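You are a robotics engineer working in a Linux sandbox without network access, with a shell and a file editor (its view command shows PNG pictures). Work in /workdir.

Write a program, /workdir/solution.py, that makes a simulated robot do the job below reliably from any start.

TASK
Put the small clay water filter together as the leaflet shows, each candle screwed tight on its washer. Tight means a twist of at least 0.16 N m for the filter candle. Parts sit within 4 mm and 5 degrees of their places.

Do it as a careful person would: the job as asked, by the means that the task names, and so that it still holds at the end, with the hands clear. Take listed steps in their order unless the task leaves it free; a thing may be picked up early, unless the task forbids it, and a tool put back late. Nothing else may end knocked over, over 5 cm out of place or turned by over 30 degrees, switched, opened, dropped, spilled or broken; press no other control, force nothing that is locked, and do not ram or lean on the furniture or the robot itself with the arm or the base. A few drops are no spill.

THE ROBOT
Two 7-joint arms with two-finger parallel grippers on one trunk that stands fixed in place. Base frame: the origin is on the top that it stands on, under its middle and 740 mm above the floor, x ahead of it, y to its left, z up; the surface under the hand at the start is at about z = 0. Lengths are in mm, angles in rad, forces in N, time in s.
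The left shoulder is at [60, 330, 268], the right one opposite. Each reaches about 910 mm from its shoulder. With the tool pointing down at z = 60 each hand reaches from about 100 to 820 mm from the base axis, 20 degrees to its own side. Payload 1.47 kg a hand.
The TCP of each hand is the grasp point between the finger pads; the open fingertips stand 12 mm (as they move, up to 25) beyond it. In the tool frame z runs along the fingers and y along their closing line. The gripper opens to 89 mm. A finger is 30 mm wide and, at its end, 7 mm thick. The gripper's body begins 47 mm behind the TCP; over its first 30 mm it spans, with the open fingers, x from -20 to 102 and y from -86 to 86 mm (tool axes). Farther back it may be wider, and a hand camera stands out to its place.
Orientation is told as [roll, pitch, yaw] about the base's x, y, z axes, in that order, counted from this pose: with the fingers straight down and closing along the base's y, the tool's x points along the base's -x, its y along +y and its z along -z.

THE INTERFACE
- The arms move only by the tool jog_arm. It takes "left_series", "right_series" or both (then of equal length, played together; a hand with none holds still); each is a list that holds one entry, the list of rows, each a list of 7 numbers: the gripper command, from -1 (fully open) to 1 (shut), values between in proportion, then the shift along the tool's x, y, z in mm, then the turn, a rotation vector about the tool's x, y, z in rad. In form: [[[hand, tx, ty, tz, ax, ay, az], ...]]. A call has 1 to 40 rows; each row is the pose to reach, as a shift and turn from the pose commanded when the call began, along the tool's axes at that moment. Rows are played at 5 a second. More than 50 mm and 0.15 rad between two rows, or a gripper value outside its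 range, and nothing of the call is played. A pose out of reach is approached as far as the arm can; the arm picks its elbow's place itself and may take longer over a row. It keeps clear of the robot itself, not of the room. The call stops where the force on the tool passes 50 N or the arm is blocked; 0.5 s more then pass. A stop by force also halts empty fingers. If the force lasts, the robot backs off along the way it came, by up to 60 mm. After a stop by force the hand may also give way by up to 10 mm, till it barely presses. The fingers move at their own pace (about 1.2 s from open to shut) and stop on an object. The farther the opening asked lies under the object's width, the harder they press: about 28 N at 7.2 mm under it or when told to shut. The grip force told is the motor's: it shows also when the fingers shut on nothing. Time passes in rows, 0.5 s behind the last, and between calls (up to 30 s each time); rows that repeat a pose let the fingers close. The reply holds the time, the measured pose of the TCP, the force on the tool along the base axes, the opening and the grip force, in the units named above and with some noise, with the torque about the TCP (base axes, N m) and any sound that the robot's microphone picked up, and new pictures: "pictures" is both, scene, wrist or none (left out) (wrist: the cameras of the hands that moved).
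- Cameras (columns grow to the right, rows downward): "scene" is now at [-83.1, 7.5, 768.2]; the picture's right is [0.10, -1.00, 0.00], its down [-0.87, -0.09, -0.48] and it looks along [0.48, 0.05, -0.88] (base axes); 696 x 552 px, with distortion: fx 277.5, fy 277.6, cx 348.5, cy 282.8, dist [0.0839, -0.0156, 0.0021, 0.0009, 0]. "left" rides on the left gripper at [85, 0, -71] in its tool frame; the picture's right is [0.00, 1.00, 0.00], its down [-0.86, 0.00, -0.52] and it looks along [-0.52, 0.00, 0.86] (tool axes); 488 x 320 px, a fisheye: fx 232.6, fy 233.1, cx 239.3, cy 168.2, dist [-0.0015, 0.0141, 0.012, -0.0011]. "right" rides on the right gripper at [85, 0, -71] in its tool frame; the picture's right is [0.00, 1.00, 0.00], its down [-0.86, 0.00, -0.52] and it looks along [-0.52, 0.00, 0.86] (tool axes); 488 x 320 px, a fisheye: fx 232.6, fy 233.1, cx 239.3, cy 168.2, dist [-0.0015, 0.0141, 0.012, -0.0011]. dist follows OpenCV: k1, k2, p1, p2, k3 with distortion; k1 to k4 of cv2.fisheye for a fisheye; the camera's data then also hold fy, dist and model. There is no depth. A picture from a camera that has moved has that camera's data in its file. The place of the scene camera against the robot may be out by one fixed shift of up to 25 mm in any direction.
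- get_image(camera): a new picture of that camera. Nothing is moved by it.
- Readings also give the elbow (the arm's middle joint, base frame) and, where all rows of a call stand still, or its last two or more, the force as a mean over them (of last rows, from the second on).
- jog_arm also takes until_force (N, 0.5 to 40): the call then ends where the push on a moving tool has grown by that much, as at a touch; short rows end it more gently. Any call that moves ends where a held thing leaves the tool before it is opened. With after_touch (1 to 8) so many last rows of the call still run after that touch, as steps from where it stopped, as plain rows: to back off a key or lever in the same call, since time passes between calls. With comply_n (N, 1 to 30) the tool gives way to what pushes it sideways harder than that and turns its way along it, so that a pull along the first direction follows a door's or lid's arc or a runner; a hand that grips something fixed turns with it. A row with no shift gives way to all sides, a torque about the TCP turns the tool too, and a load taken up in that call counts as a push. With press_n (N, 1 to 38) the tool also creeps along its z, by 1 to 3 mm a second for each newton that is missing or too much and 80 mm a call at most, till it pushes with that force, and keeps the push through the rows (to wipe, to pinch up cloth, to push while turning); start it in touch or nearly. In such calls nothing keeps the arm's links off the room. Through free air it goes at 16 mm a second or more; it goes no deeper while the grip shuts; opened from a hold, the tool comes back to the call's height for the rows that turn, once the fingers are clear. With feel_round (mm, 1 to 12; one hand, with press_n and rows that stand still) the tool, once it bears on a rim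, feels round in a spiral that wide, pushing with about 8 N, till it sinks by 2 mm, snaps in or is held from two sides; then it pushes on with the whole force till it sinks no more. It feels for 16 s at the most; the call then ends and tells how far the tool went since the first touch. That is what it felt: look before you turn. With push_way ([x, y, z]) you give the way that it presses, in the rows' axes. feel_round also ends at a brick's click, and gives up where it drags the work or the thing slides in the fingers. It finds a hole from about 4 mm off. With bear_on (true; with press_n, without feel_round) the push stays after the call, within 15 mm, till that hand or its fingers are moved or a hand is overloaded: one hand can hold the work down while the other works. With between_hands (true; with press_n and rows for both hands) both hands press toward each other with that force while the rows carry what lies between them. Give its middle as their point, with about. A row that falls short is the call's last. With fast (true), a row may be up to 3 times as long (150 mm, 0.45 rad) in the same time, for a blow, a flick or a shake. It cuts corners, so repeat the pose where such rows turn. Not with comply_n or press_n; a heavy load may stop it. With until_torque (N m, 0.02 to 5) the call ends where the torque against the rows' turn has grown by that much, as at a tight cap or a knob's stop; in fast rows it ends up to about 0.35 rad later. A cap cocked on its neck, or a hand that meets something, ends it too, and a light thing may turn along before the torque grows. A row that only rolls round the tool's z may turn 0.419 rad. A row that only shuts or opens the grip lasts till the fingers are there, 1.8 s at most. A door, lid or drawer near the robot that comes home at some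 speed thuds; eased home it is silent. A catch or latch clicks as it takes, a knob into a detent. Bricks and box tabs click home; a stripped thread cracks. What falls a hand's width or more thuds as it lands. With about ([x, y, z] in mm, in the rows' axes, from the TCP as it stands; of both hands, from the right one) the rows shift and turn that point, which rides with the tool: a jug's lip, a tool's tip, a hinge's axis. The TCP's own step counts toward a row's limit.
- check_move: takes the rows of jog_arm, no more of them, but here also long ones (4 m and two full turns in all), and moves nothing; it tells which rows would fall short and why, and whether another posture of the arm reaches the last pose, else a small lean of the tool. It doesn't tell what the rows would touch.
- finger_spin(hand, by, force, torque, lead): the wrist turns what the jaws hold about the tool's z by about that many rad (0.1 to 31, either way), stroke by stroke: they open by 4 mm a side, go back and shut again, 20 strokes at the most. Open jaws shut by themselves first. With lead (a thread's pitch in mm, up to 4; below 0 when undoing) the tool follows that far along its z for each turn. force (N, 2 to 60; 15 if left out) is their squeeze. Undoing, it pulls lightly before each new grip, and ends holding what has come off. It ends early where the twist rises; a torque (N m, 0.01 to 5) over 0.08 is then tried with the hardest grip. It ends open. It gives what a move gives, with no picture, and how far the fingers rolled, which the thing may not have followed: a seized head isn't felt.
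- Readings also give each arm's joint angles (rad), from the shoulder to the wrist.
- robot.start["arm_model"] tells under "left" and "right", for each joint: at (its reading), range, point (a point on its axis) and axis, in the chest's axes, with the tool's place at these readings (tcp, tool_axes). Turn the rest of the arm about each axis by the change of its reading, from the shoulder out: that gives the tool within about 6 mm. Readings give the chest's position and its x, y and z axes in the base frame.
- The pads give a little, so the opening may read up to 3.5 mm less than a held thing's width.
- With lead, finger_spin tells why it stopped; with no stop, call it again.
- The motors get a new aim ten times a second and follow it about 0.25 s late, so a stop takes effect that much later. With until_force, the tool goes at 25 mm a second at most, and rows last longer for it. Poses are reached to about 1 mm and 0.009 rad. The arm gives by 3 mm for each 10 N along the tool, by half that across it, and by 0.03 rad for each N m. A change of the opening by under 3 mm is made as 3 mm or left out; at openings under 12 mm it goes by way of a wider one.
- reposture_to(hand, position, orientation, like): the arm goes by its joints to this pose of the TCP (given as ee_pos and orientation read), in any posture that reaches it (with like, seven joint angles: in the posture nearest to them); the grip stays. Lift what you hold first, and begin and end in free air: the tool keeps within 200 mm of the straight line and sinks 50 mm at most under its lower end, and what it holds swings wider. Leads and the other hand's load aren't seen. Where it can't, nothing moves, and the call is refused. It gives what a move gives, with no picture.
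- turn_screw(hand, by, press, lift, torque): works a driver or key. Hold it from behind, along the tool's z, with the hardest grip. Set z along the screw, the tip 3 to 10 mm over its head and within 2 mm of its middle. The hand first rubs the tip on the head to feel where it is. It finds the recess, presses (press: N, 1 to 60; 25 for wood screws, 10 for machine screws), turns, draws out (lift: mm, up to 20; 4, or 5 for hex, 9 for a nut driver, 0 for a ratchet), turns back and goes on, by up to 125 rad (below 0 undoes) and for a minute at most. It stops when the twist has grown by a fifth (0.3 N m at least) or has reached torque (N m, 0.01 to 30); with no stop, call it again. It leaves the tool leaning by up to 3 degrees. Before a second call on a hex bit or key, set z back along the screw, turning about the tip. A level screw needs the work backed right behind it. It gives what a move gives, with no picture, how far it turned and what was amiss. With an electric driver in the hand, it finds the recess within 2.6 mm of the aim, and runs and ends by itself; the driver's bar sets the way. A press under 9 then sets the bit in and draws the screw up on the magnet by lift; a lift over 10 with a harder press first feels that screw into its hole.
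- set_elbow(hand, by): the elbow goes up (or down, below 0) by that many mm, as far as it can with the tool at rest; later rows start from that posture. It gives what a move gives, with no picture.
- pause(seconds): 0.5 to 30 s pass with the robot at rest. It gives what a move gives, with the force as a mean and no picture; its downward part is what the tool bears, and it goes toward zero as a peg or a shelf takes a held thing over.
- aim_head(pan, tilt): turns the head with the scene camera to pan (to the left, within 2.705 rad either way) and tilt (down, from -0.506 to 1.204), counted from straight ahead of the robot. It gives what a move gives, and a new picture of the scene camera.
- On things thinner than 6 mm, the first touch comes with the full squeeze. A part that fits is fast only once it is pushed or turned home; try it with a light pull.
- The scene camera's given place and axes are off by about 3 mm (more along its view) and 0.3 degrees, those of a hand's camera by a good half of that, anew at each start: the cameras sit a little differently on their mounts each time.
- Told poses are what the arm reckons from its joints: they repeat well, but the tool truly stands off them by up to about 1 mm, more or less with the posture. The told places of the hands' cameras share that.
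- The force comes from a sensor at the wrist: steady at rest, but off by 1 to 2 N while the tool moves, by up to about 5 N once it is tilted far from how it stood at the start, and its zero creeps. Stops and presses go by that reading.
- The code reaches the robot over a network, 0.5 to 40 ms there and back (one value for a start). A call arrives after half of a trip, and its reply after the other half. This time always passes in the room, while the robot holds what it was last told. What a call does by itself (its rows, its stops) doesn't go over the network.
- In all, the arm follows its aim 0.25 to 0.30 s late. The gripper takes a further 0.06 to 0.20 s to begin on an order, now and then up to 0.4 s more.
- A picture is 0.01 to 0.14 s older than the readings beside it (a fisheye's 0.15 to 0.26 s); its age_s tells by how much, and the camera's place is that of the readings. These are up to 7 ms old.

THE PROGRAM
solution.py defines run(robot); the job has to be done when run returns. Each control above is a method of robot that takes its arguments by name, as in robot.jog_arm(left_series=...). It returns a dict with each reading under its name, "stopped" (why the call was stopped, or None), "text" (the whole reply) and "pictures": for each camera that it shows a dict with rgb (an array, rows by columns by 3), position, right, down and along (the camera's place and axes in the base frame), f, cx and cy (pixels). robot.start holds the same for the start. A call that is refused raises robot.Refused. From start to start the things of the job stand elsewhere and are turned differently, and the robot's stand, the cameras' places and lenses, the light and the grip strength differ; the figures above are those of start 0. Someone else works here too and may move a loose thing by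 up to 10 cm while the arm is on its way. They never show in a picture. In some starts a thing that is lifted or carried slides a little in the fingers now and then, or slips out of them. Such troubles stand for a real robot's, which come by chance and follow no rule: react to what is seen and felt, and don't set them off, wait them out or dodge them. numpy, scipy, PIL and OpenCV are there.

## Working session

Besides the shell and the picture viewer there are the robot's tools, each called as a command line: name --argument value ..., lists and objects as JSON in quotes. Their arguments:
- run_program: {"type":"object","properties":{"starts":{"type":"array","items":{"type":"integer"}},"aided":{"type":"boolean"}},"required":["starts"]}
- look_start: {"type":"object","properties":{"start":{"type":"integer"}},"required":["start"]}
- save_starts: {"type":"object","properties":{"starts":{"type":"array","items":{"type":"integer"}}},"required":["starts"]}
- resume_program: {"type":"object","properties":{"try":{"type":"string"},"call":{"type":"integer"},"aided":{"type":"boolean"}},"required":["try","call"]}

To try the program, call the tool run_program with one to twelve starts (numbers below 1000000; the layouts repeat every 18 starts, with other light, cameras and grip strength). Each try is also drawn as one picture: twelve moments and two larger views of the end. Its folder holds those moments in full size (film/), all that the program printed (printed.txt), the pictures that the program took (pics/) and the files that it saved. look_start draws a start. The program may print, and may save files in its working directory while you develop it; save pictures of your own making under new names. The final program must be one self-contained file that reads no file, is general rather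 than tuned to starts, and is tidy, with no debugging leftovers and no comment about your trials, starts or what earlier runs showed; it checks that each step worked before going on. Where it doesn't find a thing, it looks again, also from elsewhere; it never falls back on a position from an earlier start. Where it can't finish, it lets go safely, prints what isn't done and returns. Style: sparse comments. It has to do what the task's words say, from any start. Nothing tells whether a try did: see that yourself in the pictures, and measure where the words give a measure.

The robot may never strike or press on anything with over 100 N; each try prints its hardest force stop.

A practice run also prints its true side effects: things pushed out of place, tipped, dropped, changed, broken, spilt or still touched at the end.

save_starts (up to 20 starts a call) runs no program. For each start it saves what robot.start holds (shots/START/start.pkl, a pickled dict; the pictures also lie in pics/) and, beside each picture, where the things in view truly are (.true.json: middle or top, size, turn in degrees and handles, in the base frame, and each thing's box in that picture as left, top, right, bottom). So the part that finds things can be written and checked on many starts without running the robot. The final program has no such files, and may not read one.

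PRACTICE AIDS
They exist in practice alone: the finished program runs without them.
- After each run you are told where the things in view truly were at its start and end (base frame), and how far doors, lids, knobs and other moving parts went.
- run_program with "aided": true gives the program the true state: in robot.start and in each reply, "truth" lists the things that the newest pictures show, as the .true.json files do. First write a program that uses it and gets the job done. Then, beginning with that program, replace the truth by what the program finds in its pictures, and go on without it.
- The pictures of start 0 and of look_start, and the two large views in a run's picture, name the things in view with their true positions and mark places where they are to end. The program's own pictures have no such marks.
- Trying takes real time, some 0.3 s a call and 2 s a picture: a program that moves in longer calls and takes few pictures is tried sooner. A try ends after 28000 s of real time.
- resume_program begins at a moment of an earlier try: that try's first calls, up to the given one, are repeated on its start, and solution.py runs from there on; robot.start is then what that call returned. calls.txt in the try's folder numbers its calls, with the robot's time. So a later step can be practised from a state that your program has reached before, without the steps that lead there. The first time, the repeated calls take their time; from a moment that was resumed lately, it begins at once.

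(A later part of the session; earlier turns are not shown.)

```bash
cd /workdir && cat src/e_steps.py
```

```text
# ---------------------------------------------------------------- the leaflet's steps

PITCH, TIGHT, TIGHT_ENOUGH, PUSH, CANDLE_WEIGHT = 2.0, 0.245, 0.2, 8.0, 1.2
PLATE_SEAT, WASHER_SQUASHED, RING_THICK = 137.0, 3.5, 5.0


class Job(Cell):

    def attempt(self, step, tries=12):
        for arm in self.arms:
            arm.shunned.clear()
        for failures in range(1, tries):
            try:
                return step()
            except Failed as failure:
                print(f"{failure}; trying again")
                self.recover(failure, failures)
        return step()

    def recover(self, failure, failures):
        """Gets the hands clear, and sees to it that the next try goes about it differently."""
        for arm in self.arms:
            arm.shunned.append(arm.goal)
            with contextlib.suppress(Failed):
                self.check_grip(arm)
            if arm.room(arm.q)[0] < 15:
                with contextlib.suppress(Failed):
                    arm.rise(0)
            if arm.held and (isinstance(failure, (Askew, Blocked)) or failures % 4 == 0):
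                with contextlib.suppress(Failed):
                    self.set_aside(arm)
        if isinstance(failure, Lost) and failure.thing in self.loose(failure.thing.kind) and failure.thing.kind != "lower pot":
            self.things.remove(failure.thing)
            self.vacant.append(failure.thing.middle)

    def fetch(self, kind, suits=lambda arm, thing: True):
        """Takes a loose thing of the kind, unless one is in a hand already; returns the arm."""
        for arm in self.arms:
            if arm.held and arm.held.kind == kind:
                return arm
            if arm.held:
                self.set_aside(arm)
        if not self.loose(kind):
            self.hunt([kind])
        return self.pick_any(sorted(self.loose(kind), key=lambda thing: norm(thing.p - self.the("lower pot").p)), suits)

    def pick_any(self, things, suits=lambda arm, thing: True):
        """Takes the first of the things that a hand can get at, with a hand that suits it if it can; returns the arm."""
        for remedy in (self.look_again, self.make_room, None):
            choices = [(arm, thing) for thing in things for arm in self.arms if arm.distance(thing) < 880]
            choices.sort(key=lambda pair: (not suits(*pair), pair[0] is not self.nearer(pair[1])))
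            for arm, thing in choices:
                with contextlib.suppress(Blocked):
                    self.pick(self.use(arm), thing)
                    return arm
            if remedy:
                remedy(things[0])
        raise Failed(f"no hand can get at the {things[0].kind}")

    def look_again(self, thing):
        arm = self.use(self.nearer(thing))
        for each in [thing] + self.neighbours(thing, 90):
            self.observe(arm, each)

    def make_room(self, thing):
        """Moves away the loose thing that crowds this one most."""
        for other in self.neighbours(thing, 90):
            for arm in sorted(self.arms, key=lambda a: a.distance(other)):
                with contextlib.suppress(Blocked):
                    self.pick(self.use(arm), other)
                    return self.set_aside(arm, away_from=thing)

    def inspect(self, arm, thing):
        """Two slanting views of a thing from different sides."""
        views = [self.picture(arm, thing, 40)]
        return views + [self.picture(arm, thing, 40, views)]

    def measure_pot(self, views):
        """Measures the lower pot in those of the views where the things on it don't hide it."""
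        return any(self.measure(self.the("lower pot"), some) for some in [views] + [[view] for view in views])

    def check_tap(self, arm):
        """Takes note if the lower pot has turned."""
        pot = self.the("lower pot")
        handle = pot.p + np.outer([115, 132, 150], self.tap) + UP * TAP_HEIGHT
        with contextlib.suppress(Blocked):
            views = [arm.view(handle, 260, 30, (), self.things)]
            if self.measure_pot(views) and visible(views[0], handle, self.things).all():
                tap = find_tap(pot, views, bearing(self.tap) + np.radians(np.arange(-40, 41, 2)))
                self.tap = tap if tap is not None and degrees_between(tap, self.tap) > 2 else self.tap

    def take_hold(self, arm, thing):
        """Grips a thing that stands in its place."""
        release = GRIPS[thing.kind].release
        arm.set_opening(release)
        p, R, cost = axial_grasps(thing, self.board)
        i, q = arm.approach(p, R, cost, -55 * R[:, :, 2], release, lambda q: np.abs(arm.roll_room(1, q) - 4))
        arm.travel(q)
        self.grasp(arm, thing, p[i], R[i])

    def secure_candles(self):
        """Candles that lie on the board's very edge may roll off, so they are moved farther in."""
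        for _ in range(8):
            for arm in self.arms:
                if arm.held:
                    self.set_aside(arm)
            risky = [c for c in self.loose("candle") if c.tilt > 25 and c.middle[2] > 31 and self.board.inset(c.middle) < 18]
            if risky:
                self.pick_any(sorted(risky, key=lambda candle: self.board.inset(candle.middle)))
            elif self.lacks(["candle"]):
                self.hunt(["candle"])
            else:
                return
        raise Failed("the candles won't stay on the board")

    # ---- plate

    def place_plate(self):
        arm = self.fetch("plate")
        plate, pot = arm.held, self.the("lower pot")
        self.observe(arm, pot)
        seat = Thing("plate", flat(pot.middle) + UP * (BOARD_TOP + PLATE_SEAT))
        self.bring(arm, [seat], 45, spins=bearing(-self.tap) + PLATE_LEAD + fan(3))
        self.align(arm, seat, 14)
        if not self.lower(arm, seat, 3.5):
            arm.shift(UP * 20)
            raise Failed("the plate doesn't go into the pot's mouth")
        self.let_go(arm)
        self.shift(plate, Thing("plate", flat(plate.p) + UP * seat.p[2], turn(UP * bearing(plate.R[:, 0]))))
        if not self.measure(plate, self.inspect(arm, plate), loosely=True):
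            raise Failed("the plate isn't on the pot")
        if plate.tilt > 2 or norm(plate.p - seat.p) > 5:
            raise Failed("the plate sits askew")
        self.shift(plate, Thing("plate", flat(plate.p) + UP * seat.p[2], turn(UP * bearing(plate.R[:, 0]))))
        self.mounted.append(plate)

    def sight_stud(self, arm, stud):
        """Measures the plate with this stud in sight; returns the views."""
        plate, views = self.the("plate"), []
        for _ in range(3):
            top = plate.studs[stud] + UP
            views.append(arm.view(top + 6 * heading(fan(4)), 170, 10, views, self.occluders(plate)))
            if self.measure(plate, views[-1:]) and stud in self.studs_seen:
                return views[-1:]
        self.observe(arm, plate)
        raise Failed("can't see the stud")

    # ---- washers

    def place_washer(self, stud):
        arm = self.fetch("washer")
        washer, plate = arm.held, self.the("plate")
        views = self.sight_stud(arm, stud)
        _, view = self.bring(arm, [Thing("washer", plate.studs[stud] - UP * STUD_LENGTH)], 55)
        self.measure(plate, views + [view])
        seat = Thing("washer", plate.studs[stud] - UP * STUD_LENGTH)
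        if not any(height < 11 for height in self.pecks(arm, seat, STUD_LENGTH, 5)):
            raise Askew("the washer doesn't go onto its stud")
        self.let_go(arm)
        if not self.washer_lies(arm, washer, seat):
            self.tamp(arm, seat)
            if not self.washer_lies(arm, washer, seat):
                raise Failed("the washer doesn't lie round its stud")
        self.mounted.append(washer)

    def washer_lies(self, arm, washer, seat):
        self.shift(washer, seat)
        seen = self.measure(washer, [arm.look(), self.picture(arm, washer)], loosely=True)
        return seen and washer.tilt < 6 and norm(washer.p - seat.p) < 3

    def tamp(self, arm, seat):
        """Pushes a washer that hangs on its stud down, with a fingertip on either side of the stud."""
        opening = 20
        arm.set_opening(opening)
        p, R = np.tile(seat.at(seat.height + fingertip(opening)), (12, 1)), down(fan(12)[:, None])
        i, q = arm.approach(p, R, np.zeros(12), UP * 45, opening)
        arm.travel(q)
        arm.line(p[i], R[i], step=2, until_force=3)
        arm.rise(45)

    def pecks(self, arm, seat, length, clear):
        """Lowers the load onto a stud of that length again and again, a little aside each time; yields where it bears."""
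        close, highest = [np.zeros(3), *1.3 * heading(fan(6))], 0.0
        for asides in (close, close + [*2.4 * heading(fan(12) + 0.25)]):
            self.align(arm, seat, length + clear)
            p, R = arm.aim
            for aside in asides:
                if aside.any():
                    arm.play([(flat(arm.aim[0]) + UP * p[2], R)] + [(p + aside, R)] * 2)
                self.lower(arm, seat, 0, forces=[1.5])
                highest = max(highest, arm.carried.p[2] - seat.p[2])
                yield arm.carried.p[2] - seat.p[2]
                if asides is close and highest > length + 0.3:
                    break
            # The camera is unsure of how far off the load is; the height at which it bore on the stud settles that.
            ray = arm.carried.p - arm.pose[0] - arm.pose[1] @ arm.eye
            arm.load.p += arm.pose[1].T @ ray * np.clip(length - 1 - highest, -8, 4) / ray[2]
            arm.line(flat(arm.aim[0]) + UP * (p[2] + 3))
        arm.shift(UP * 25)

    # ---- candles

    def reaching(self, stud):
        over = np.tile(self.the("plate").studs[stud] + UP * 190, (4, 1))
        return [arm for arm in self.arms if len(arm.chain.postures(over, down(fan(4)[:, None]))[0])] or self.arms

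    def fetch_candle(self, stud):
        """Gets a candle, held by its white end, into a hand that reaches over the stud; returns that arm."""
        able = self.reaching(stud)
        for _ in range(4):
            arm = self.fetch("candle", lambda a, candle: (a.other if candle.tilt > 25 else a) in able and a.distance(candle) < 620)
            slant, height = degrees_between(arm.load.axis, -UP), (UP * 11 - arm.load.p) @ arm.load.axis
            if slant < 12 and arm in able:
                return arm
            if passable(height, slant) and arm.other in able:
                return self.hand_over(arm)
            self.set_aside(arm)
        raise Failed("can't get a candle into the right grip")

    def mount_candle(self, stud):
        arm, plate = self.regain_candle(stud) or self.start_candle(stud), self.the("plate")
        candle, tight = arm.held, self.screw(arm)
        if not tight and not self.threaded(arm):
            raise Askew("the candle doesn't catch its thread")
        self.screwer = arm
        self.let_go(arm, 50)
        if not tight:
            raise Failed("the candle doesn't tighten")
        self.shift(candle, Thing("candle", plate.studs[stud] - UP * (STUD_LENGTH - WASHER_SQUASHED)))
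        self.mounted.append(candle)

    def start_candle(self, stud):
        """Sets a candle onto the stud; returns the arm that holds it."""
        arm, plate = self.fetch_candle(stud), self.the("plate")
        views = self.sight_stud(arm, stud)
        _, view = self.bring(arm, [Thing("candle", plate.studs[stud] - UP * STUD_ENTRY)], 105,
                             q_cost=lambda q: np.abs(arm.roll_room(1, q) - 5))
        self.measure(plate, views + [view])
        if degrees_between(arm.load.axis, -UP) > 5:
            raise Askew("the candle has slid in the fingers")
        arm.burden = arm.weight()
        for height in self.pecks(arm, Thing("candle", plate.studs[stud] - UP * STUD_ENTRY), STUD_ENTRY, 9):
            if height < 3.5 or self.threaded(arm):
                return arm
        raise Askew("the candle doesn't go onto its stud")

    def regain_candle(self, stud):
        """Takes hold of a candle that was left on the stud, if there is one; returns that arm."""
        plate = self.the("plate")
        for candle in self.loose("candle"):
            if norm(flat(candle.p - plate.studs[stud])) < 25 and all(candle is not arm.held for arm in self.arms):
                arm = self.use(min(self.reaching(stud), key=lambda a: a.distance(candle)))
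                self.observe(arm, candle)
                if candle.tilt < 6 and norm(flat(candle.p - plate.studs[stud])) < 25:
                    arm.burden = arm.weight() + CANDLE_WEIGHT
                    self.take_hold(arm, candle)
                    arm.hold(candle)
                    return arm
        return None

    @staticmethod
    def threaded(arm):
        """Whether the candle has caught its thread: a light pull then takes up the plate's weight too."""
        arm.shift(UP * 4, step=2)
        caught = arm.weight() > arm.burden + 1.0
        if caught:
            arm.shift(-UP * 4, step=2)
        return caught

    def screw(self, arm):
        """Turns the held candle in, stroke by stroke; tells whether the wrist then feels it tight."""
        turned, slack = 0.0, arm.twisting(4)
        while turned < 40:
            if arm.roll_room(1) < 0.7:
                self.regrip(arm)
            before, slow = arm.pose[1], turned > 16
            stroke = min(arm.roll_room(1), 2.3 if slow else max(16.1 - turned, 0.5))
            free = arm.twist(stroke, arm.carried.p, PITCH, 0.06 if slow else 0.145, until_torque=0.08)
            turned += stroke if free else wrap(bearing(before[:, 0]) - bearing(arm.pose[1][:, 0]) - stroke / 2) + stroke / 2
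            self.check_grip(arm)
            if not free:
                break
        return self.tighten(arm, slack)

    def tighten(self, arm, slack):
        """Small turns under a push, which keeps the pot from turning along."""
        if arm.roll_room(1) < 0.35:
            self.regrip(arm)
        twists, depth = [], 0.0
        for _ in range(16):
            twists.append(arm.twisting() - slack)
            slipping = max(twists[-2:]) <= max(twists[:-2], default=0)
            if max(twists) > (TIGHT_ENOUGH if slipping else TIGHT):
                break
            sink = min(0.3 * (PUSH - arm.burden - arm.reading("contact_force")[2]), 2.5, 5 - depth)
            if sink > 0.3:
                arm.shift(-UP * sink, settle=0)
                depth += sink
            arm.twist(0.04, arm.carried.p, PITCH, 0.04)
        arm.shift(UP * depth, settle=0)
        return max(twists) > TIGHT_ENOUGH

    def regrip(self, arm):
        candle = arm.carried
        arm.set_opening(GRIPS["candle"].release)
        arm.line(flat(candle.p) + UP * arm.aim[0][2], down(bearing(-arm.aim[1][:, 0])), settle=0)
        arm.twist(-arm.roll_room(-1), arm.aim[0], 0, 0.4)
        arm.trim(np.zeros(3), candle.p)
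        arm.set_opening(0)
        arm.hold(arm.held, Thing("candle", flat(arm.pose[0]) + UP * candle.p[2]))

    def measure_turn(self, views):
        """Measures the plate's turn by the candles on it; tells whether they show."""
        plate, candles = self.the("plate"), [t for t in self.mounted if t.kind == "candle"]
        turned = [[Thing("candle", plate.p + turn(UP * lag) @ (candle.p - plate.p)) for candle in candles]
                  for lag in np.radians(np.arange(-54, 55, 6))]
        trials = max(turned, key=lambda trio: sum(likeness(t, views, [o for o in trio + [plate] if o is not t]) for t in trio))
        lags = [wrap(bearing(trial.p - plate.p) - bearing(candle.p - plate.p)) for trial, candle in zip(trials, candles)
                if fit(trial, views, near(trial, 30, 0.7, 0.4), trials + [plate]) > 0.42]
        if len(lags) > 1:
            self.shift(plate, Thing("plate", plate.p, turn(UP * np.median(lags)) @ plate.R))
        return len(lags) > 1

    def centre_plate(self):
        """Tightening shifts and turns the plate; the last candle serves as a handle to bring it back."""
        arm, plate, pot = self.use(self.screwer), self.the("plate"), self.the("lower pot")
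        self.check_tap(arm)
        for tries_left in (2, 1, 0):
            views = self.inspect(arm, plate)
            if not (self.measure(plate, views) and self.measure_turn(views)):
                self.observe(arm, plate)
                raise Failed("can't make out how the plate sits")
            self.measure_pot(views)
            # It is turned clockwise only, the way that keeps the candle tight.
            excess = max(0.0, (bearing(plate.R[:, 0]) - bearing(-self.tap) + 0.06) % (2 * np.pi / 3) - 0.06)
            if norm(flat(pot.p - plate.p)) < 1.3 and excess < 0.035 or not tries_left:
                return
            goal = Thing("plate", flat(pot.p) + UP * plate.p[2], turn(-UP * excess) @ plate.R)
            self.take_hold(arm, self.mounted[-1])
            (p, R), poses = arm.aim, []
            for k in np.linspace(0, 1, 4 + int(excess / 0.04))[1:]:
                spin = turn(-UP * excess * k)
                poses.append((plate.p + (goal.p - plate.p) * k + spin @ (p - plate.p), spin @ R))
            arm.play(poses + poses[-1:])
            self.shift(plate, goal)
            arm.set_opening(GRIPS["candle"].release)
            arm.rise(50)

    # ---- sealing ring

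    def place_ring(self):
        plate = self.the("plate")
        inside = [ring for ring in self.loose("ring") if norm(ring.p - plate.at(PLATE_FLOOR)) < 40
                  and all(ring is not arm.held for arm in self.arms)]
        ring = inside[0] if inside else self.lay_ring()
        for _ in range(3):
            self.find_ring(self.use(self.nearer(ring)), ring)
            if ring.tilt < 3.3 and norm(ring.p - plate.at(PLATE_FLOOR + 2)) < 4:
                self.shift(ring, Thing("ring", flat(ring.p) + UP * plate.at(PLATE_FLOOR)[2]))
                self.mounted.append(ring)
                return
            self.nudge_ring(ring)
        raise Failed("the ring doesn't lie on the plate's floor")

    def lay_ring(self):
        """Lowers the ring over the candles and lets it go; returns it."""
        arm = self.fetch("ring")
        ring, plate = arm.held, self.the("plate")
        views = self.observe(arm, plate)
        for drop in range(22, 50, 3):
            with contextlib.suppress(Blocked):
                self.bring(arm, [Thing("ring", plate.at(PLATE_FLOOR + drop))], 115 - drop, spins=fan(72))
                break
        else:
            raise Blocked("no room for the ring")
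        self.align(arm, Thing("ring", plate.at(PLATE_FLOOR)), drop + 8)
        self.measure(plate, views + [self.check_load(arm)])
        # The fingers don't fit between the candles and the rim, so the ring is let go with their tips just over the rim.
        tips = arm.pose[0][2] - fingertip(arm.width) - plate.at(plate.height)[2]
        height = arm.carried.p[2] - plate.at(PLATE_FLOOR)[2] - tips + drop - 19.5
        self.align(arm, Thing("ring", plate.at(PLATE_FLOOR)), height, 0.35)
        self.let_go(arm)
        return ring

    def find_ring(self, arm, ring):
        """Measures the ring in the plate by its inner edge, as the outer one lies in the rim's shadow."""
        plate = self.the("plate")
        self.shift(ring, Thing("ring", plate.at(PLATE_FLOOR)))
        views = [self.picture(arm, ring, 25)]
        views.append(self.picture(arm, ring, 25, views))
        trials = [Thing("ring", plate.at(PLATE_FLOOR + 9), turn(0.115 * way)) for way in heading(fan(6))]
        best = 0.0, None
        for trial in [ring.copy()] + trials + [Thing("ring", plate.at(plate.height))]:
            quality = fit(trial, views, near(trial, 10, 6, 4), self.occluders(ring), within=ring.radius - 5)
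            best = max(best, (quality, trial), key=lambda pair: pair[0])
            if best[0] > 0.85:
                break
        if best[0] < 0.5:
            raise Lost(ring)
        self.shift(ring, best[1])

    def nudge_ring(self, ring):
        """Pushes the side of the ring that hangs on the rim inward, with the tips of the shut fingers."""
        plate = self.the("plate")
        out = unit(flat(-ring.axis if ring.tilt > 3.3 else ring.p - plate.p))
        lean, quarter = np.transpose(list(itertools.product((0.0, 0.2, 0.4), range(4))))
        leaning = turn(np.cross(UP, out) * lean[:, None])
        R = leaning @ down((bearing(out) + quarter * np.pi / 2)[:, None])
        edge = plate.at(plate.height + 2) + out * (plate.radius + 7)
        p = edge + leaning @ out * np.where(quarter % 2, 7, 15)[:, None] - R[:, :, 2] * fingertip(0)
        for arm in sorted(self.arms, key=lambda a: a.distance(ring)):
            with contextlib.suppress(Blocked):
                self.use(arm).set_opening(0)
                i, q = arm.approach(p, R, 3 * lean + 2 * (quarter != 2), UP * 60 + out * 10, 0)
                arm.travel(q)
                if arm.line(p[i], R[i], step=5, until_force=4):
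                    arm.shift(-out * (plate.radius + 7 - ring.radius + 1), step=1, until_force=3)
                arm.shift(out * 8)
                arm.rise(50)
                return

    # ---- upper pot and lid

    def stack(self, kind, base, height, rise, entry):
        """Sets a thing of the kind on the base, whose rim stands entry over the seat."""
        arm = self.fetch(kind)
        thing, pot, before = arm.held, self.the("lower pot"), base.at(height)
        self.observe(arm, base)
        guesses_of_axis = [p for p in (base.p, before, pot.p) if norm(flat(p - base.p)) < 3]
        seat = Thing(kind, flat(np.mean(guesses_of_axis, 0)) + UP * base.at(height)[2])
        self.bring(arm, [seat], rise)
        if rise > entry + 40:
            self.align(arm, seat, rise - 5)
        self.set_down(arm, seat, entry + 4)
        for tries_left in (2, 1, 0):
            views = self.inspect(arm, thing)
            if not self.measure(thing, views, loosely=True):
                raise Failed(f"the {kind} isn't in its place")
            if thing.tilt > 3 or norm(thing.p - seat.p) > 5.5:
                raise Failed(f"the {kind} sits askew")
            self.shift(thing, Thing(kind, flat(thing.middle) + UP * seat.p[2]))
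            if not self.measure_pot(views) or norm(flat(pot.middle - thing.p)) < 2 or not tries_left:
                break
            seat = Thing(kind, flat(pot.middle) + UP * seat.p[2])
            self.take_hold(arm, thing)
            arm.hold(thing)
            arm.shift(UP * 3, step=2)
            self.set_down(arm, seat, 3)
        self.mounted.append(thing)

    def set_down(self, arm, seat, height):
        thing = arm.held
        self.align(arm, seat, height)
        if not self.lower(arm, seat, 3.5, forces=(4, 4), beyond=9):
            arm.shift(UP * 25)
            raise Failed(f"the {thing.kind} doesn't go home")
        self.let_go(arm)
        self.shift(thing, seat)

    def place_upper_pot(self):
        plate = self.the("plate")
        self.stack("upper pot", plate, PLATE_FLOOR + RING_THICK, 112, plate.height - PLATE_FLOOR - RING_THICK)

    def place_lid(self):
        pot = self.the("upper pot")
        self.stack("lid", pot, pot.height - LID_SPIGOT, 45, LID_SPIGOT)

    def withdraw(self):
        for arm in self.arms:
            with contextlib.suppress(Failed):
                if arm.held:
                    self.set_aside(arm)
            with contextlib.suppress(Failed):
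                arm.park()


def run(robot):
    job = Job(robot)
    steps = [("finding the parts", job.survey), ("securing the candles", job.secure_candles), ("the plate", job.place_plate)]
    steps += [(f"washer {stud + 1}", functools.partial(job.place_washer, stud)) for stud in range(3)]
    steps += [(f"candle {stud + 1}", functools.partial(job.mount_candle, stud)) for stud in range(3)]
    steps += [("centring the plate", job.centre_plate), ("the sealing ring", job.place_ring),
              ("the upper pot", job.place_upper_pot), ("the lid", job.place_lid)]
    for done, (_, step) in enumerate(steps):
        try:
            job.attempt(step)
        except Failed as failure:
            print(f"Stopped: {failure}. Not done: {', '.join(name for name, _ in steps[done:])}.")
            break
    else:
        print("The filter is put together.")
    job.withdraw()
```

```bash
cd /workdir && cat src/c_motion.py dev/harness.py
```

```text
# ---------------------------------------------------------------- motion

SAFE_HEIGHT = 185.0


class Arm:
    """One arm: where it is, what it holds, and collision-checked ways of moving it."""

    def __init__(self, cell, hand):
        self.cell, self.robot, self.hand = cell, cell.robot, hand
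        self.chain = Chain(cell.robot.start, hand)
        self.aim = self.goal = self.pose
        self.opening, self.shunned = FULL_OPEN, []
        self.held = self.load = self.taken = None
        self.burden, self.snagged = 0.0, False
        self.mount = np.zeros(6)
        (eye, axes), (p, R) = camera_pose(cell.robot.start["pictures"][hand]), self.pose
        self.eye, self.eye_axes, self.sight = R.T @ (eye - p), R.T @ axes, R.T @ axes[:, 2]

    def reading(self, name):
        return np.array(self.cell.reply[f"{self.hand}_{name}"], float)

    @property
    def pose(self):
        return self.reading("ee_pos"), Rotation.from_euler("xyz", self.reading("orientation")).as_matrix() @ FINGERS_DOWN

    @property
    def q(self):
        return self.reading("joint angles")

    @property
    def width(self):
        return float(self.reading("gripper_width"))

    @property
    def carried(self):
        return self.load.carried_to(self.pose)

    def hold(self, thing, where=None):
        """Takes note of what is in the hand, and where it was as the fingers shut."""
        self.held, self.load = thing, thing and (where or thing).seen_from(self.pose)
        self.taken, self.snagged = thing and self.load.copy(), False

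    def grips(self, width):
        return self.width > width - 3.5 and self.reading("grasp_force") > 1.2

    def distance(self, thing):
        return norm(flat(thing.middle - self.chain.shoulder))

    def spheres(self):
        centres, radii = hand_spheres(self.width)
        skin = self.load.skin() if self.load else np.zeros((0, 3))
        return np.vstack([centres, skin]), np.r_[radii, np.zeros(len(skin))]

    def protrusion(self, R):
        """How far the fingertips stand below the load with the tool turned like that."""
        centres, radii = finger_spheres(self.width)
        return np.maximum(0, (R[..., 2, :] @ self.load.skin().T).min(-1) - (R[..., 2, :] @ centres.T - radii).min(-1))

    @property
    def other(self):
        return next(arm for arm in self.cell.arms if arm is not self)

    def obstacles(self):
        other = self.other
        links, radii = other.chain.link_spheres(other.q)
        rival = [Balls(links[0], radii + 25), Balls(*placed(hand_spheres(other.width), *other.pose)), other.chain.pedestal]
        return self.cell.obstacles() + rival + [HEAD_POST] + ([other.carried] if other.held else [])

    def room(self, q):
        """The least gap between the whole arm and its surroundings, for each posture."""
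        obstacles = self.obstacles()
        hand = placed(self.spheres(), *self.chain.forward(q)[:2])
        return np.minimum(clearance(hand, obstacles + [self.chain.pedestal]),
                          clearance(self.chain.link_spheres(q), obstacles))

    def follow(self, q, poses):
        """The postures that straight moves through the poses lead to, or None if they are out of reach."""
        start = tuple(x[0] for x in self.chain.forward(q)[:2])
        postures = [q]
        for a, b in zip([start] + poses, poses):
            for p, R in between(a, b, 25, 0.15):
                q, reached = self.chain.solve(p, R, q, steps=8)
                if not (reached & self.chain.allowed(q, 0.05)).all():
                    return None
                postures.append(q[0])
        return np.array(postures)

    def play(self, poses, opening=None, **options):
        """Plays the poses as rows; tells whether they ran to their end."""
        if opening is not None:
            self.opening = opening
        grip = float(np.clip(1 - 2 * self.opening / FULL_OPEN, -1, 1))
        for first in range(0, len(poses), 40):
            p0, R0 = self.aim
            part = poses[first:first + 40]
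            rows = [[grip, *(R0.T @ (p - p0)).tolist(), *rotvec(R0.T @ R).tolist()] for p, R in part]
            try:
                self.cell.reply = self.robot.jog_arm(**{f"{self.hand}_series": [rows]}, **options)
            except self.robot.Refused as refusal:
                raise Failed(f"the {self.hand} arm can't move so: {refusal}") from None
            if self.cell.reply["stopped"] or norm(self.pose[0] - part[-1][0]) > 6:
                self.aim = self.pose
                return False
            self.aim = part[-1]
        return True

    def line(self, p, R=None, step=30.0, settle=1, **options):
        goal = np.array(p, float), self.aim[1] if R is None else R
        return self.play(between(self.aim, goal, step, min(0.14, step / 150)) + [goal] * settle, **options)

    def shift(self, delta, **options):
        return self.line(self.aim[0] + delta, **options)

    def set_opening(self, opening):
        if opening != self.opening:
            self.play([self.aim], opening)

    def trim(self, point, goal, tolerance=0.6):
        """Corrects by what a point of the tool falls short of its goal; a small detour frees the joints."""
        for _ in range(3):
            p, R = self.pose
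            error = flat(goal - p - R @ point)
            if norm(error) < tolerance:
                break
            p, R = self.aim
            self.play([(p + error + [2, 0, 0], R), (p + error + [0, 2, 0], R)] + [(p + error, R)] * 2)

    def roll_room(self, sense, q=None):
        """How far the wrist can still roll, clockwise as seen from behind the tool for a positive sense."""
        q = self.q if q is None else q
        return 2.7 - sense * np.sign(self.chain.axis[6] @ self.chain.tool[:, 2]) * q[..., 6]

    def twist(self, angle, pivot, pitch, step, **options):
        """Turns the tool clockwise round the vertical through the pivot, sinking as a thread of that pitch does."""
        p, R = self.aim
        pivot = pivot + p - self.pose[0] if pitch else p
        poses = [(pivot + turn(-UP * a) @ (p - pivot) - UP * a * pitch / (2 * np.pi), turn(-UP * a) @ R)
                 for a in np.linspace(0, angle, 1 + int(np.ceil(abs(angle) / step)))[1:]]
        return self.play(poses, **options)

    def weight(self):
        self.cell.reply = self.robot.pause(seconds=1.0)
        return -self.reading("contact_force")[2]

    def twisting(self, readings=2):
        """The torque that resists a clockwise turn."""
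        total = 0.0
        for _ in range(readings):
            self.cell.reply = self.robot.pause(seconds=0.5)
            total += self.reading("moment")[2]
        return total / readings

    def ease_out(self):
        """Draws the load aside where something overhangs it."""
        (p, R), things = self.aim, self.cell.standing()
        asides = np.vstack([np.zeros(3)] + [reach * heading(fan(12)) for reach in (10, 20, 35)]) + UP * 3
        ways = [asides / 2 + UP * 1.5] + [asides + UP * height for height in (0, 15, 30, 50, 75)]
        gaps = np.min([clearance(placed(self.spheres(), p + way, R), things) for way in ways], 0)
        best = (np.minimum(gaps, 3) - norm(asides, axis=1) / 12).argmax()
        if best and self.follow(self.q, [(p + asides[best], R)]) is not None:
            self.play([(p + UP * 3, R)] + between((p + UP * 3, R), (p + asides[best], R), 5), until_force=5)

    def rise(self, least=30):
        """Straight up, till the hand and its load are clear."""
        p, R = self.aim
        q, best = self.q, (-np.inf, 0)
        for height in range(10, 220, 10):
            path = self.follow(q, [(p + UP * height, R)])
            if path is None:
                break
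            q = path[-1]
            best = max(best, (min(self.room(q)[0], 20) + min(0, height - least) * 10 - height / 100, height))
            if height >= least and best[0] > 15:
                break
        if not self.shift(UP * best[1], step=20):
            self.cell.check_grip(self)
            raise Failed(f"the {self.hand} hand was stopped going up")

    def route(self, goal, margin):
        """Postures on a free way to the goal, by way of raised ones where needed; None if there is no way."""
        start = self.q
        stops = [start + (goal - start) * k for k in (0, 0.5, 1)]
        nodes = [start, goal]
        for q in stops:
            nodes += [q + [0, -lean, 0, 0, 0, lean * level, 0] for lean in (0.25, 0.55) for level in (0, 1)]
            nodes += [np.array([q[0], -0.3, 0, 1.75, 0, 1.55, q[6]]), np.array([q[0], -0.45, 0, 1.75, *q[4:]])]
            p, R = self.chain.forward(q)[:2]
            lifted, reached = self.chain.solve(p + np.outer([70, 150, 240, 320], UP), R, [q] * 4, fixed_swivel=True)
            nodes += list(lifted[reached])
        nodes = np.array(nodes)
        room = self.room(nodes)
        fit_to_use = (room > margin) & self.chain.allowed(nodes)
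        if self.load and self.load.radius > 30:
            fit_to_use &= self.chain.forward(nodes)[1][:, 2, 2] < -0.97
        usable = {0, 1, *np.flatnonzero(fit_to_use).tolist()}
        height = self.chain.forward(nodes)[0][:, 2]
        toll = 0.3 + np.maximum(0, height - height[:2].max()) / 150 * bool(self.load)
        queue, done = [(0.0, 0.0, [0])], set()
        while queue:
            _, cost, way = heapq.heappop(queue)
            last = way[-1]
            if last in done:
                continue
            if len(way) > 1:
                before = way[-2]
                k = np.linspace(0, 1, 6 + int(np.abs(nodes[last] - nodes[before])[:4].max() * 30))
                need = np.minimum(margin, np.minimum(room[before] + 60 * k, room[last] + 60 * (1 - k)) - 2)
                if (self.room(nodes[before] + k[:, None] * (nodes[last] - nodes[before])) < need).any():
                    continue
            if last == 1:
                return list(nodes[way[1:]])
            done.add(last)
            for i in usable - done:
                total = cost + norm(nodes[i] - nodes[last]) + toll[i]
                heapq.heappush(queue, (total + norm(nodes[i] - goal), total, way + [i]))
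        return None

    def travel(self, goal):
        self.goal = tuple(x[0] for x in self.chain.forward(goal)[:2])
        stops = self.route(goal, 20) or self.route(goal, 12) or self.route(goal, 6)
        if not stops:
            raise Blocked(f"the {self.hand} arm finds no free way")
        for stop in stops:
            start = self.q
            pieces = int(np.ceil((np.abs(stop - start) / [1.1, 1.1, 1.1, 1.1, 1.6, 1.4, 4]).max() + 1e-6))
            for k in range(1, pieces + 1):
                self.reposture(start + (stop - start) * k / pieces)

    def reposture(self, q, halvings=2):
        """Goes straight to the posture; a way that the robot refuses is tried in halves."""
        p, R = (x[0] for x in self.chain.forward(q)[:2])
        try:
            self.cell.reply = self.robot.reposture_to(
                hand=self.hand, position=p.tolist(), like=q.tolist(),
                orientation=Rotation.from_matrix(R @ FINGERS_DOWN).as_euler("xyz").tolist())
        except self.robot.Refused as refusal:
            if not halvings:
                raise Failed(f"the {self.hand} arm can't go there: {refusal}") from None
            self.reposture((self.q + q) / 2, halvings - 1)
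            return self.reposture(q, halvings - 1)
        self.aim = p, R
        if self.cell.reply["stopped"] or norm(self.pose[0] - p) > 6:
            self.aim = self.pose
            self.cell.check_grip(self)
            raise Failed(f"the {self.hand} arm was stopped on its way")

    def choices(self, p, R, cost, margin, q_cost=None):
        """Free postures for the poses, as (index of the pose, joint angles, cost), the cheap and near ones first."""
        for spot, axes in self.shunned:
            cost = cost + 5 * ((norm(p - spot, axis=1) < 40) & (np.sum(R * axes, (1, 2)) > 2.85))
        for swivels in ((0.0,), (-0.5, 0.5), (-1.0, 1.0)) if len(p) else ():
            index, q = self.chain.postures(p, R, swivels)
            if len(q):
                room = self.room(q)
                total = cost[index] + 0.3 * norm(q - self.q, axis=1) + np.maximum(0, 30 - room) ** 2 / 120
                total += q_cost(q) if q_cost else 0
                yield from [(index[i], q[i], total[i]) for i in np.argsort(total) if room[i] > margin][:25]

    def go(self, p, R, cost, margin=15.0):
        """Goes to the best of the poses."""
        for _, q, _ in self.choices(p, R, cost, margin):
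            return self.travel(q)
        raise Blocked(f"the {self.hand} arm has no free posture there")

    def approach(self, p, R, cost, back, opening, q_cost=None):
        """The best of the poses that can be reached straight from back of it: its index and the posture back of it."""
        obstacles, hand = self.obstacles(), hand_spheres(opening)
        back = np.broadcast_to(back, p.shape)
        nearby = [o for o in obstacles if o.gap(p).min() < 300]
        gap = np.min([clearance(placed(hand, p + back * k + UP * 4, R), nearby) for k in (0, 0.2, 0.45, 0.7)], 0)
        in_reach = norm(p + back - 247 * R[:, :, 2] - self.chain.shoulder, axis=1) < 715
        cost = np.where(in_reach & (gap > 1.5), cost + np.maximum(0, 10 - gap) / 4, np.inf)
        keep = np.argsort(cost)[:min(400, np.isfinite(cost).sum())]
        best = np.inf, None
        for i, q, total in self.choices((p + back)[keep], R[keep], cost[keep], 4, q_cost):
            i = keep[i]
            path = self.follow(q, [(p[i], R[i]), (p[i] + UP * 40, R[i])]) if total < best[0] else None
            room = -1 if path is None else clearance(self.chain.link_spheres(path), obstacles).min()
            total += max(0, 18 - room) ** 2 / 40
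            if room > 0 and total < best[0]:
                best = total, (i, q)
            if room > 17:
                break
        if not best[1]:
            raise Blocked(f"the {self.hand} hand has no free way in")
        return best[1]

    def park(self):
        side = np.sign(self.chain.shoulder[1])
        ways = side * np.array([0.4, 0.2, 0.0])
        p = flat(self.chain.shoulder) + 240 * heading(ways) + UP * 440
        if norm(self.pose[0] - p, axis=1).min() > 30:
            self.go(p, np.array([down(way + np.pi) for way in ways]), np.arange(3.0))

    def look(self):
        self.cell.reply = self.robot.pause(seconds=0.5)
        return View(self.robot.get_image(camera=self.hand)["pictures"][self.hand], self)

    def view(self, points, distance, slant=0.0, unlike=(), occluders=(), yaws=fan(12)):
        """A picture of the points from about that far, that many degrees from above, and from another side than unlike."""
        target = points.mean(0)
        tilts = (0,) if self.load and self.load.radius > 30 else (0, 0.27, 0.54) if slant < 30 else (-0.3, 0, 0.27)
        sides = (0, -0.55, 0.55) if self.load and self.load.radius > 30 else (0,)
        yaw, tilt, pitch, side, far = np.transpose(list(itertools.product(
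            yaws, tilts, (-0.1, 0.08, 0.26, 0.42), sides, (0.85, 1, 1.3, 1.7))))
        R = turn(yaw[:, None] * UP) @ FINGERS_DOWN @ turn(tilt[:, None] * [0, 1, 0])
        ways = np.einsum("nij,njk,k->ni", R, turn(np.column_stack([side, pitch, 0 * side])), self.sight)
        eyes = target - ways * distance * far[:, None]
        p = eyes - R @ self.eye
        cost = np.abs(degrees_between(ways, -UP) - slant) / 15 + 3 * np.abs(pitch - 0.15) + np.abs(side) + 4 * np.abs(np.log(far))
        for view in unlike:
            cost += np.maximum(0, 25 + 0.7 * slant - degrees_between(ways, target - view.camera()[0])) / 6
        cost += np.maximum(0, SAFE_HEIGHT - p[:, 2]) / 5
        keep = np.argsort(cost)[:400]
        p, R, eyes, points = p[keep], R[keep], eyes[keep], points[::len(points) // 16 | 1]
        local = (points - p[:, None]) @ R
        seen = in_sight(self.eye, local, [Balls(*finger_spheres(self.width))] + [self.load] * bool(self.load))
        seen &= in_sight(eyes[:, None], points + 0 * local, [o for o in occluders if o.gap(target) < 200])
        ray = unit(local - self.eye)
        seen &= (np.abs(ray @ np.cross([0, 1, 0], self.sight)) < 0.6) & (ray @ self.sight > 0.6)
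        self.go(p, R, cost[keep] + 10 * (1 - seen.mean(1)), 20)
        return self.look()


# ======== DEV HARNESS (not in the final program)
import pickle, time, os, sys, traceback
np.set_printoptions(precision=1, suppress=True, linewidth=220)
_KIND={'candle plate':'plate','rubber washer':'washer','sealing ring':'ring','upper clay pot':'upper pot','clay lid':'lid','filter candle':'candle','lower clay pot':'lower pot'}
BUDGET=1300; FAILS=7
class _S: n=0; depth=0; f=None; truth=[]; npic=0; cell=None; cpu=0; fails=0
def _log(*a):
    _S.f.write(f'{_S.n:4d} '+' '*_S.depth+' '.join(str(x) for x in a)+'\n'); _S.f.flush()
def _terr(t):
    best=None
    for x in _S.truth:
        if _KIND.get(x['name'])==t.kind and 'centre' in x:
            c=np.array(x['centre'],float)
            if t.kind=='lower pot': c=c-31*heading(np.radians(x['yaw']-90))
            if best is None or norm(t.middle-c)<norm(best[0]): best=(t.middle-c,x['tilt'],x['yaw'])
    return '' if best is None else f' err{best[0]} tt{best[1]} ty{best[2]}'
def _d(x):
    if isinstance(x,Thing): return f'<{x.kind} {x.middle} tilt {x.tilt:.1f}>'
    if isinstance(x,Arm): return x.hand[0].upper()
    if isinstance(x,View): return f'v{x.no}'
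    if isinstance(x,(list,tuple)): return '['+','.join(_d(y) for y in x[:4 if x and isinstance(x[0],View) else 1])+']'
    if isinstance(x,np.ndarray): return str(x) if x.size<=7 else f'a{x.shape}'
    if isinstance(x,float): return f'{x:.3g}'
    return getattr(x,'__name__',None) or (str(x)[:40] if not isinstance(x,functools.partial) else x.func.__name__)
class _Robot:
    def __init__(s,r): s.r=r; s.start=r.start; s.Refused=r.Refused
    def __getattr__(s,name):
        def call(**k):
            _S.n+=1
            if _S.n>BUDGET or _S.fails>FAILS: raise RuntimeError('dev budget')
            try: rep=getattr(s.r,name)(**k)
            except s.Refused as e:
                _log('  . REFUSED STOP',name,str(e)[:80],np.array(k.get('position',0)),np.array(k.get('like',0)),'from',[a.q for a in _S.cell.arms]); raise
            if rep.get('truth'): _S.truth=rep['truth']
            h=k.get('hand') or ('left' if 'left_series' in k else 'right' if 'right_series' in k else None)
            if h:
                opt={a:b for a,b in k.items() if a.startswith('until')}
                _log(f"  . {name[:3]} {h[0]} t{rep['time_s']:.0f}",np.array(rep[h+'_ee_pos']),'w',rep[h+'_gripper_width'],'g',rep[h+'_grasp_force'],'F',np.array(rep[h+'_contact_force']),'Mz',rep[h+'_moment'][2],f"q7 {rep[h+'_joint angles'][6]:.2f}",*([f"LEAF {g:.0f} q{np.array(rep[h+'_joint angles'])*10}"] if _S.cell.leaflet and (g:=clearance(_S.cell.arms[HANDS.index(h)].chain.link_spheres(np.array(rep[h+'_joint angles'])),[_S.cell.leaflet])[0])<20 else []),opt or '',('STOP '+rep['stopped'][:70]) if rep['stopped'] else '',rep.get('heard') or '')
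            elif rep.get('heard'): _log('  . heard',rep['heard'])
            return rep
        return call
_vinit=View.__init__
def _view_init(s,picture,arm=None):
    _vinit(s,picture,arm); s.no=_S.npic; _S.npic+=1
    c=_S.cell
    pickle.dump({'pic':picture,'hand':arm and arm.hand,'pose':s.pose,'eye':arm and (arm.eye,arm.eye_axes),'width':arm and arm.width,'mount':arm and arm.mount.copy(),'truth':_S.truth,
      'things':[(t.kind,t.p.copy(),t.R.copy()) for t in c.things if not(arm and t is arm.held)],'load':arm and arm.load and (arm.load.kind,arm.load.p,arm.load.R),'leaflet':c.leaflet and (c.leaflet.p,c.leaflet.yaw)},open(f'v{s.no:03d}.pkl','wb'))
View.__init__=_view_init
def _wrap(cls,name,after=None,enter=True):
    f=getattr(cls,name)
    @functools.wraps(f)
    def g(s,*a,**k):
        if name=='check_load': _S.qs=[]
        if name=='recover': _S.fails+=0.3 if 'slipped' in str(a[0]) else 1
        if enter: _log('>',name,*[_d(x) for x in a])
        _S.depth+=1
        try: r=f(s,*a,**k)
        except Failed as e:
            _S.depth-=1; _log('!',name,type(e).__name__,e); raise
        _S.depth-=1
        if after: _log('=',name,after(s,r,*a))
        return r
    setattr(cls,name,g)
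_fit=fit
def fit(*a,**k):
    _S.q=q=_fit(*a,**k); _S.qs=getattr(_S,'qs',[])[-30:]+[q]; return q
_wrap(Cell,'measure',lambda s,r,t,v,*a:f"{r} q{_S.q:.2f} {_d(v)} {_d(t)}{_terr(t)}"+(f' yaw {np.degrees(bearing(t.R[:,0])):.1f} {s.studs_seen}' if t.kind=='plate' else ''),False)
_wrap(Cell,'check_load',lambda s,r,a,*x:f"q{_S.qs[0]:.2f}/{max(_S.qs):.2f} {_d(r)} mid {a.load.middle} axis {a.load.axis*57.3}{_terr(a.carried)}",False)
_wrap(Cell,'calibrate',lambda s,r,a,*x:f"q{_S.q:.2f} {a.mount*[1,1,1,573,573,573]}")
_wrap(Cell,'lower',lambda s,r,a,seat,*x:f"{r} off {a.carried.p-seat.p}",False)
_wrap(Cell,'find_missing',lambda s,r,*a:' '.join(_d(t) for t in s.things),False)
_wrap(Arm,'approach',lambda s,r,p,R,c,*a:f"{p[r[0]]} z{R[r[0]][:,2]*10} x{R[r[0]][:,0]*10} cost {c[r[0]]:.1f} q{r[1]}",False)
_wrap(Arm,'ease_out')
_wrap(Arm,'weight',lambda s,r:f'{r:.2f}',False)
_wrap(Arm,'twisting',lambda s,r,*a:f'{r:.3f} push {s.burden+s.reading("contact_force")[2]:.1f}',False)
for _n in 'pick hover align let_go observe hunt set_aside hand_over'.split(): _wrap(Cell,_n)
for _n in 'look_again make_room lay_ring set_down secure_candles place_plate place_washer tamp mount_candle take_hold screw centre_plate place_ring nudge_ring stack recover withdraw'.split(): _wrap(Job,_n)
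_wrap(Job,'check_tap',lambda s,r,a:f'{np.degrees(bearing(s.tap)):.1f}')
_wrap(Job,'measure_turn',lambda s,r,a:f'{r} {np.degrees(bearing(s.the("plate").R[:,0]))+30:.1f}',False)
_wrap(Job,'find_ring',lambda s,r,a,t:f'q{_S.q:.2f} {_d(t)}{_terr(t)}',False)
def _state(job):
    ix=lambda t:job.things.index(t)
    return dict(things=[(t.kind,t.p,t.R) for t in job.things],mounted=[ix(t) for t in job.mounted],board=job.board and (job.board.centre,bearing(job.board.axes[0])),
      leaflet=job.leaflet and (job.leaflet.p,job.leaflet.yaw),rest={k:v for k,v in job.__dict__.items() if isinstance(v,(np.ndarray,float,int))},
      screwer=job.screwer and job.arms.index(job.screwer),arms=[dict(mount=a.mount,aim=a.aim,opening=a.opening) for a in job.arms],reply={k:v for k,v in job.reply.items() if k not in('pictures','truth')},n=_S.n,npic=_S.npic)
_attempt=Job.attempt
def _att(s,step,*a,**k):
    if _S.depth or getattr(_S,'inside',0): return _attempt(s,step,*a,**k)
    _S.step+=1
    if _S.step<_S.first or _S.step>LAST: return
    pickle.dump(_state(s),open(f'state{_S.step}.pkl','wb')); _log('#### step',_S.step,'call',_S.n,f'cpu {time.process_time():.0f}')
    _S.inside=1
    try: return _attempt(s,step,*a,**k)
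    finally: _S.inside=0
Job.attempt=_att
_jinit=Job.__init__
def _ji(s,robot):
    if RESUME:
        robot.start=pickle.load(open(f'/workdir/runs/{RESUME[0]}/start.pkl','rb'))
    pickle.dump(robot.start,open('start.pkl','wb'))
    _jinit(s,robot); _S.cell=s; _S.step=-1; _S.first=0
    if RESUME:
        d=pickle.load(open(f'/workdir/runs/{RESUME[0]}/state{RESUME[1]}.pkl','rb')); _S.first=RESUME[1]; _S.n=d['n']; _S.npic=d['npic']
        s.things=[Thing(*t) for t in d['things']]; s.mounted=[s.things[i] for i in d['mounted']]; s.board=Board(*d['board']); s.leaflet=d['leaflet'] and Leaflet(*d['leaflet'])
        s.__dict__.update(d['rest']); s.reply=d['reply']; s.screwer=None if d.get('screwer') is None else s.arms[d['screwer']]
        for a,x in zip(s.arms,d['arms']): a.__dict__.update(x)
Job.__init__=_ji
_run=run
def run(robot):
    _S.f=open('log.txt','w')
    try: _run(_Robot(robot))
    except Exception: _log(traceback.format_exc()); print(traceback.format_exc()[-(30 if "dev budget" in traceback.format_exc() else 600):])
    _log('#### end',f'cpu {time.process_time():.0f}')
```

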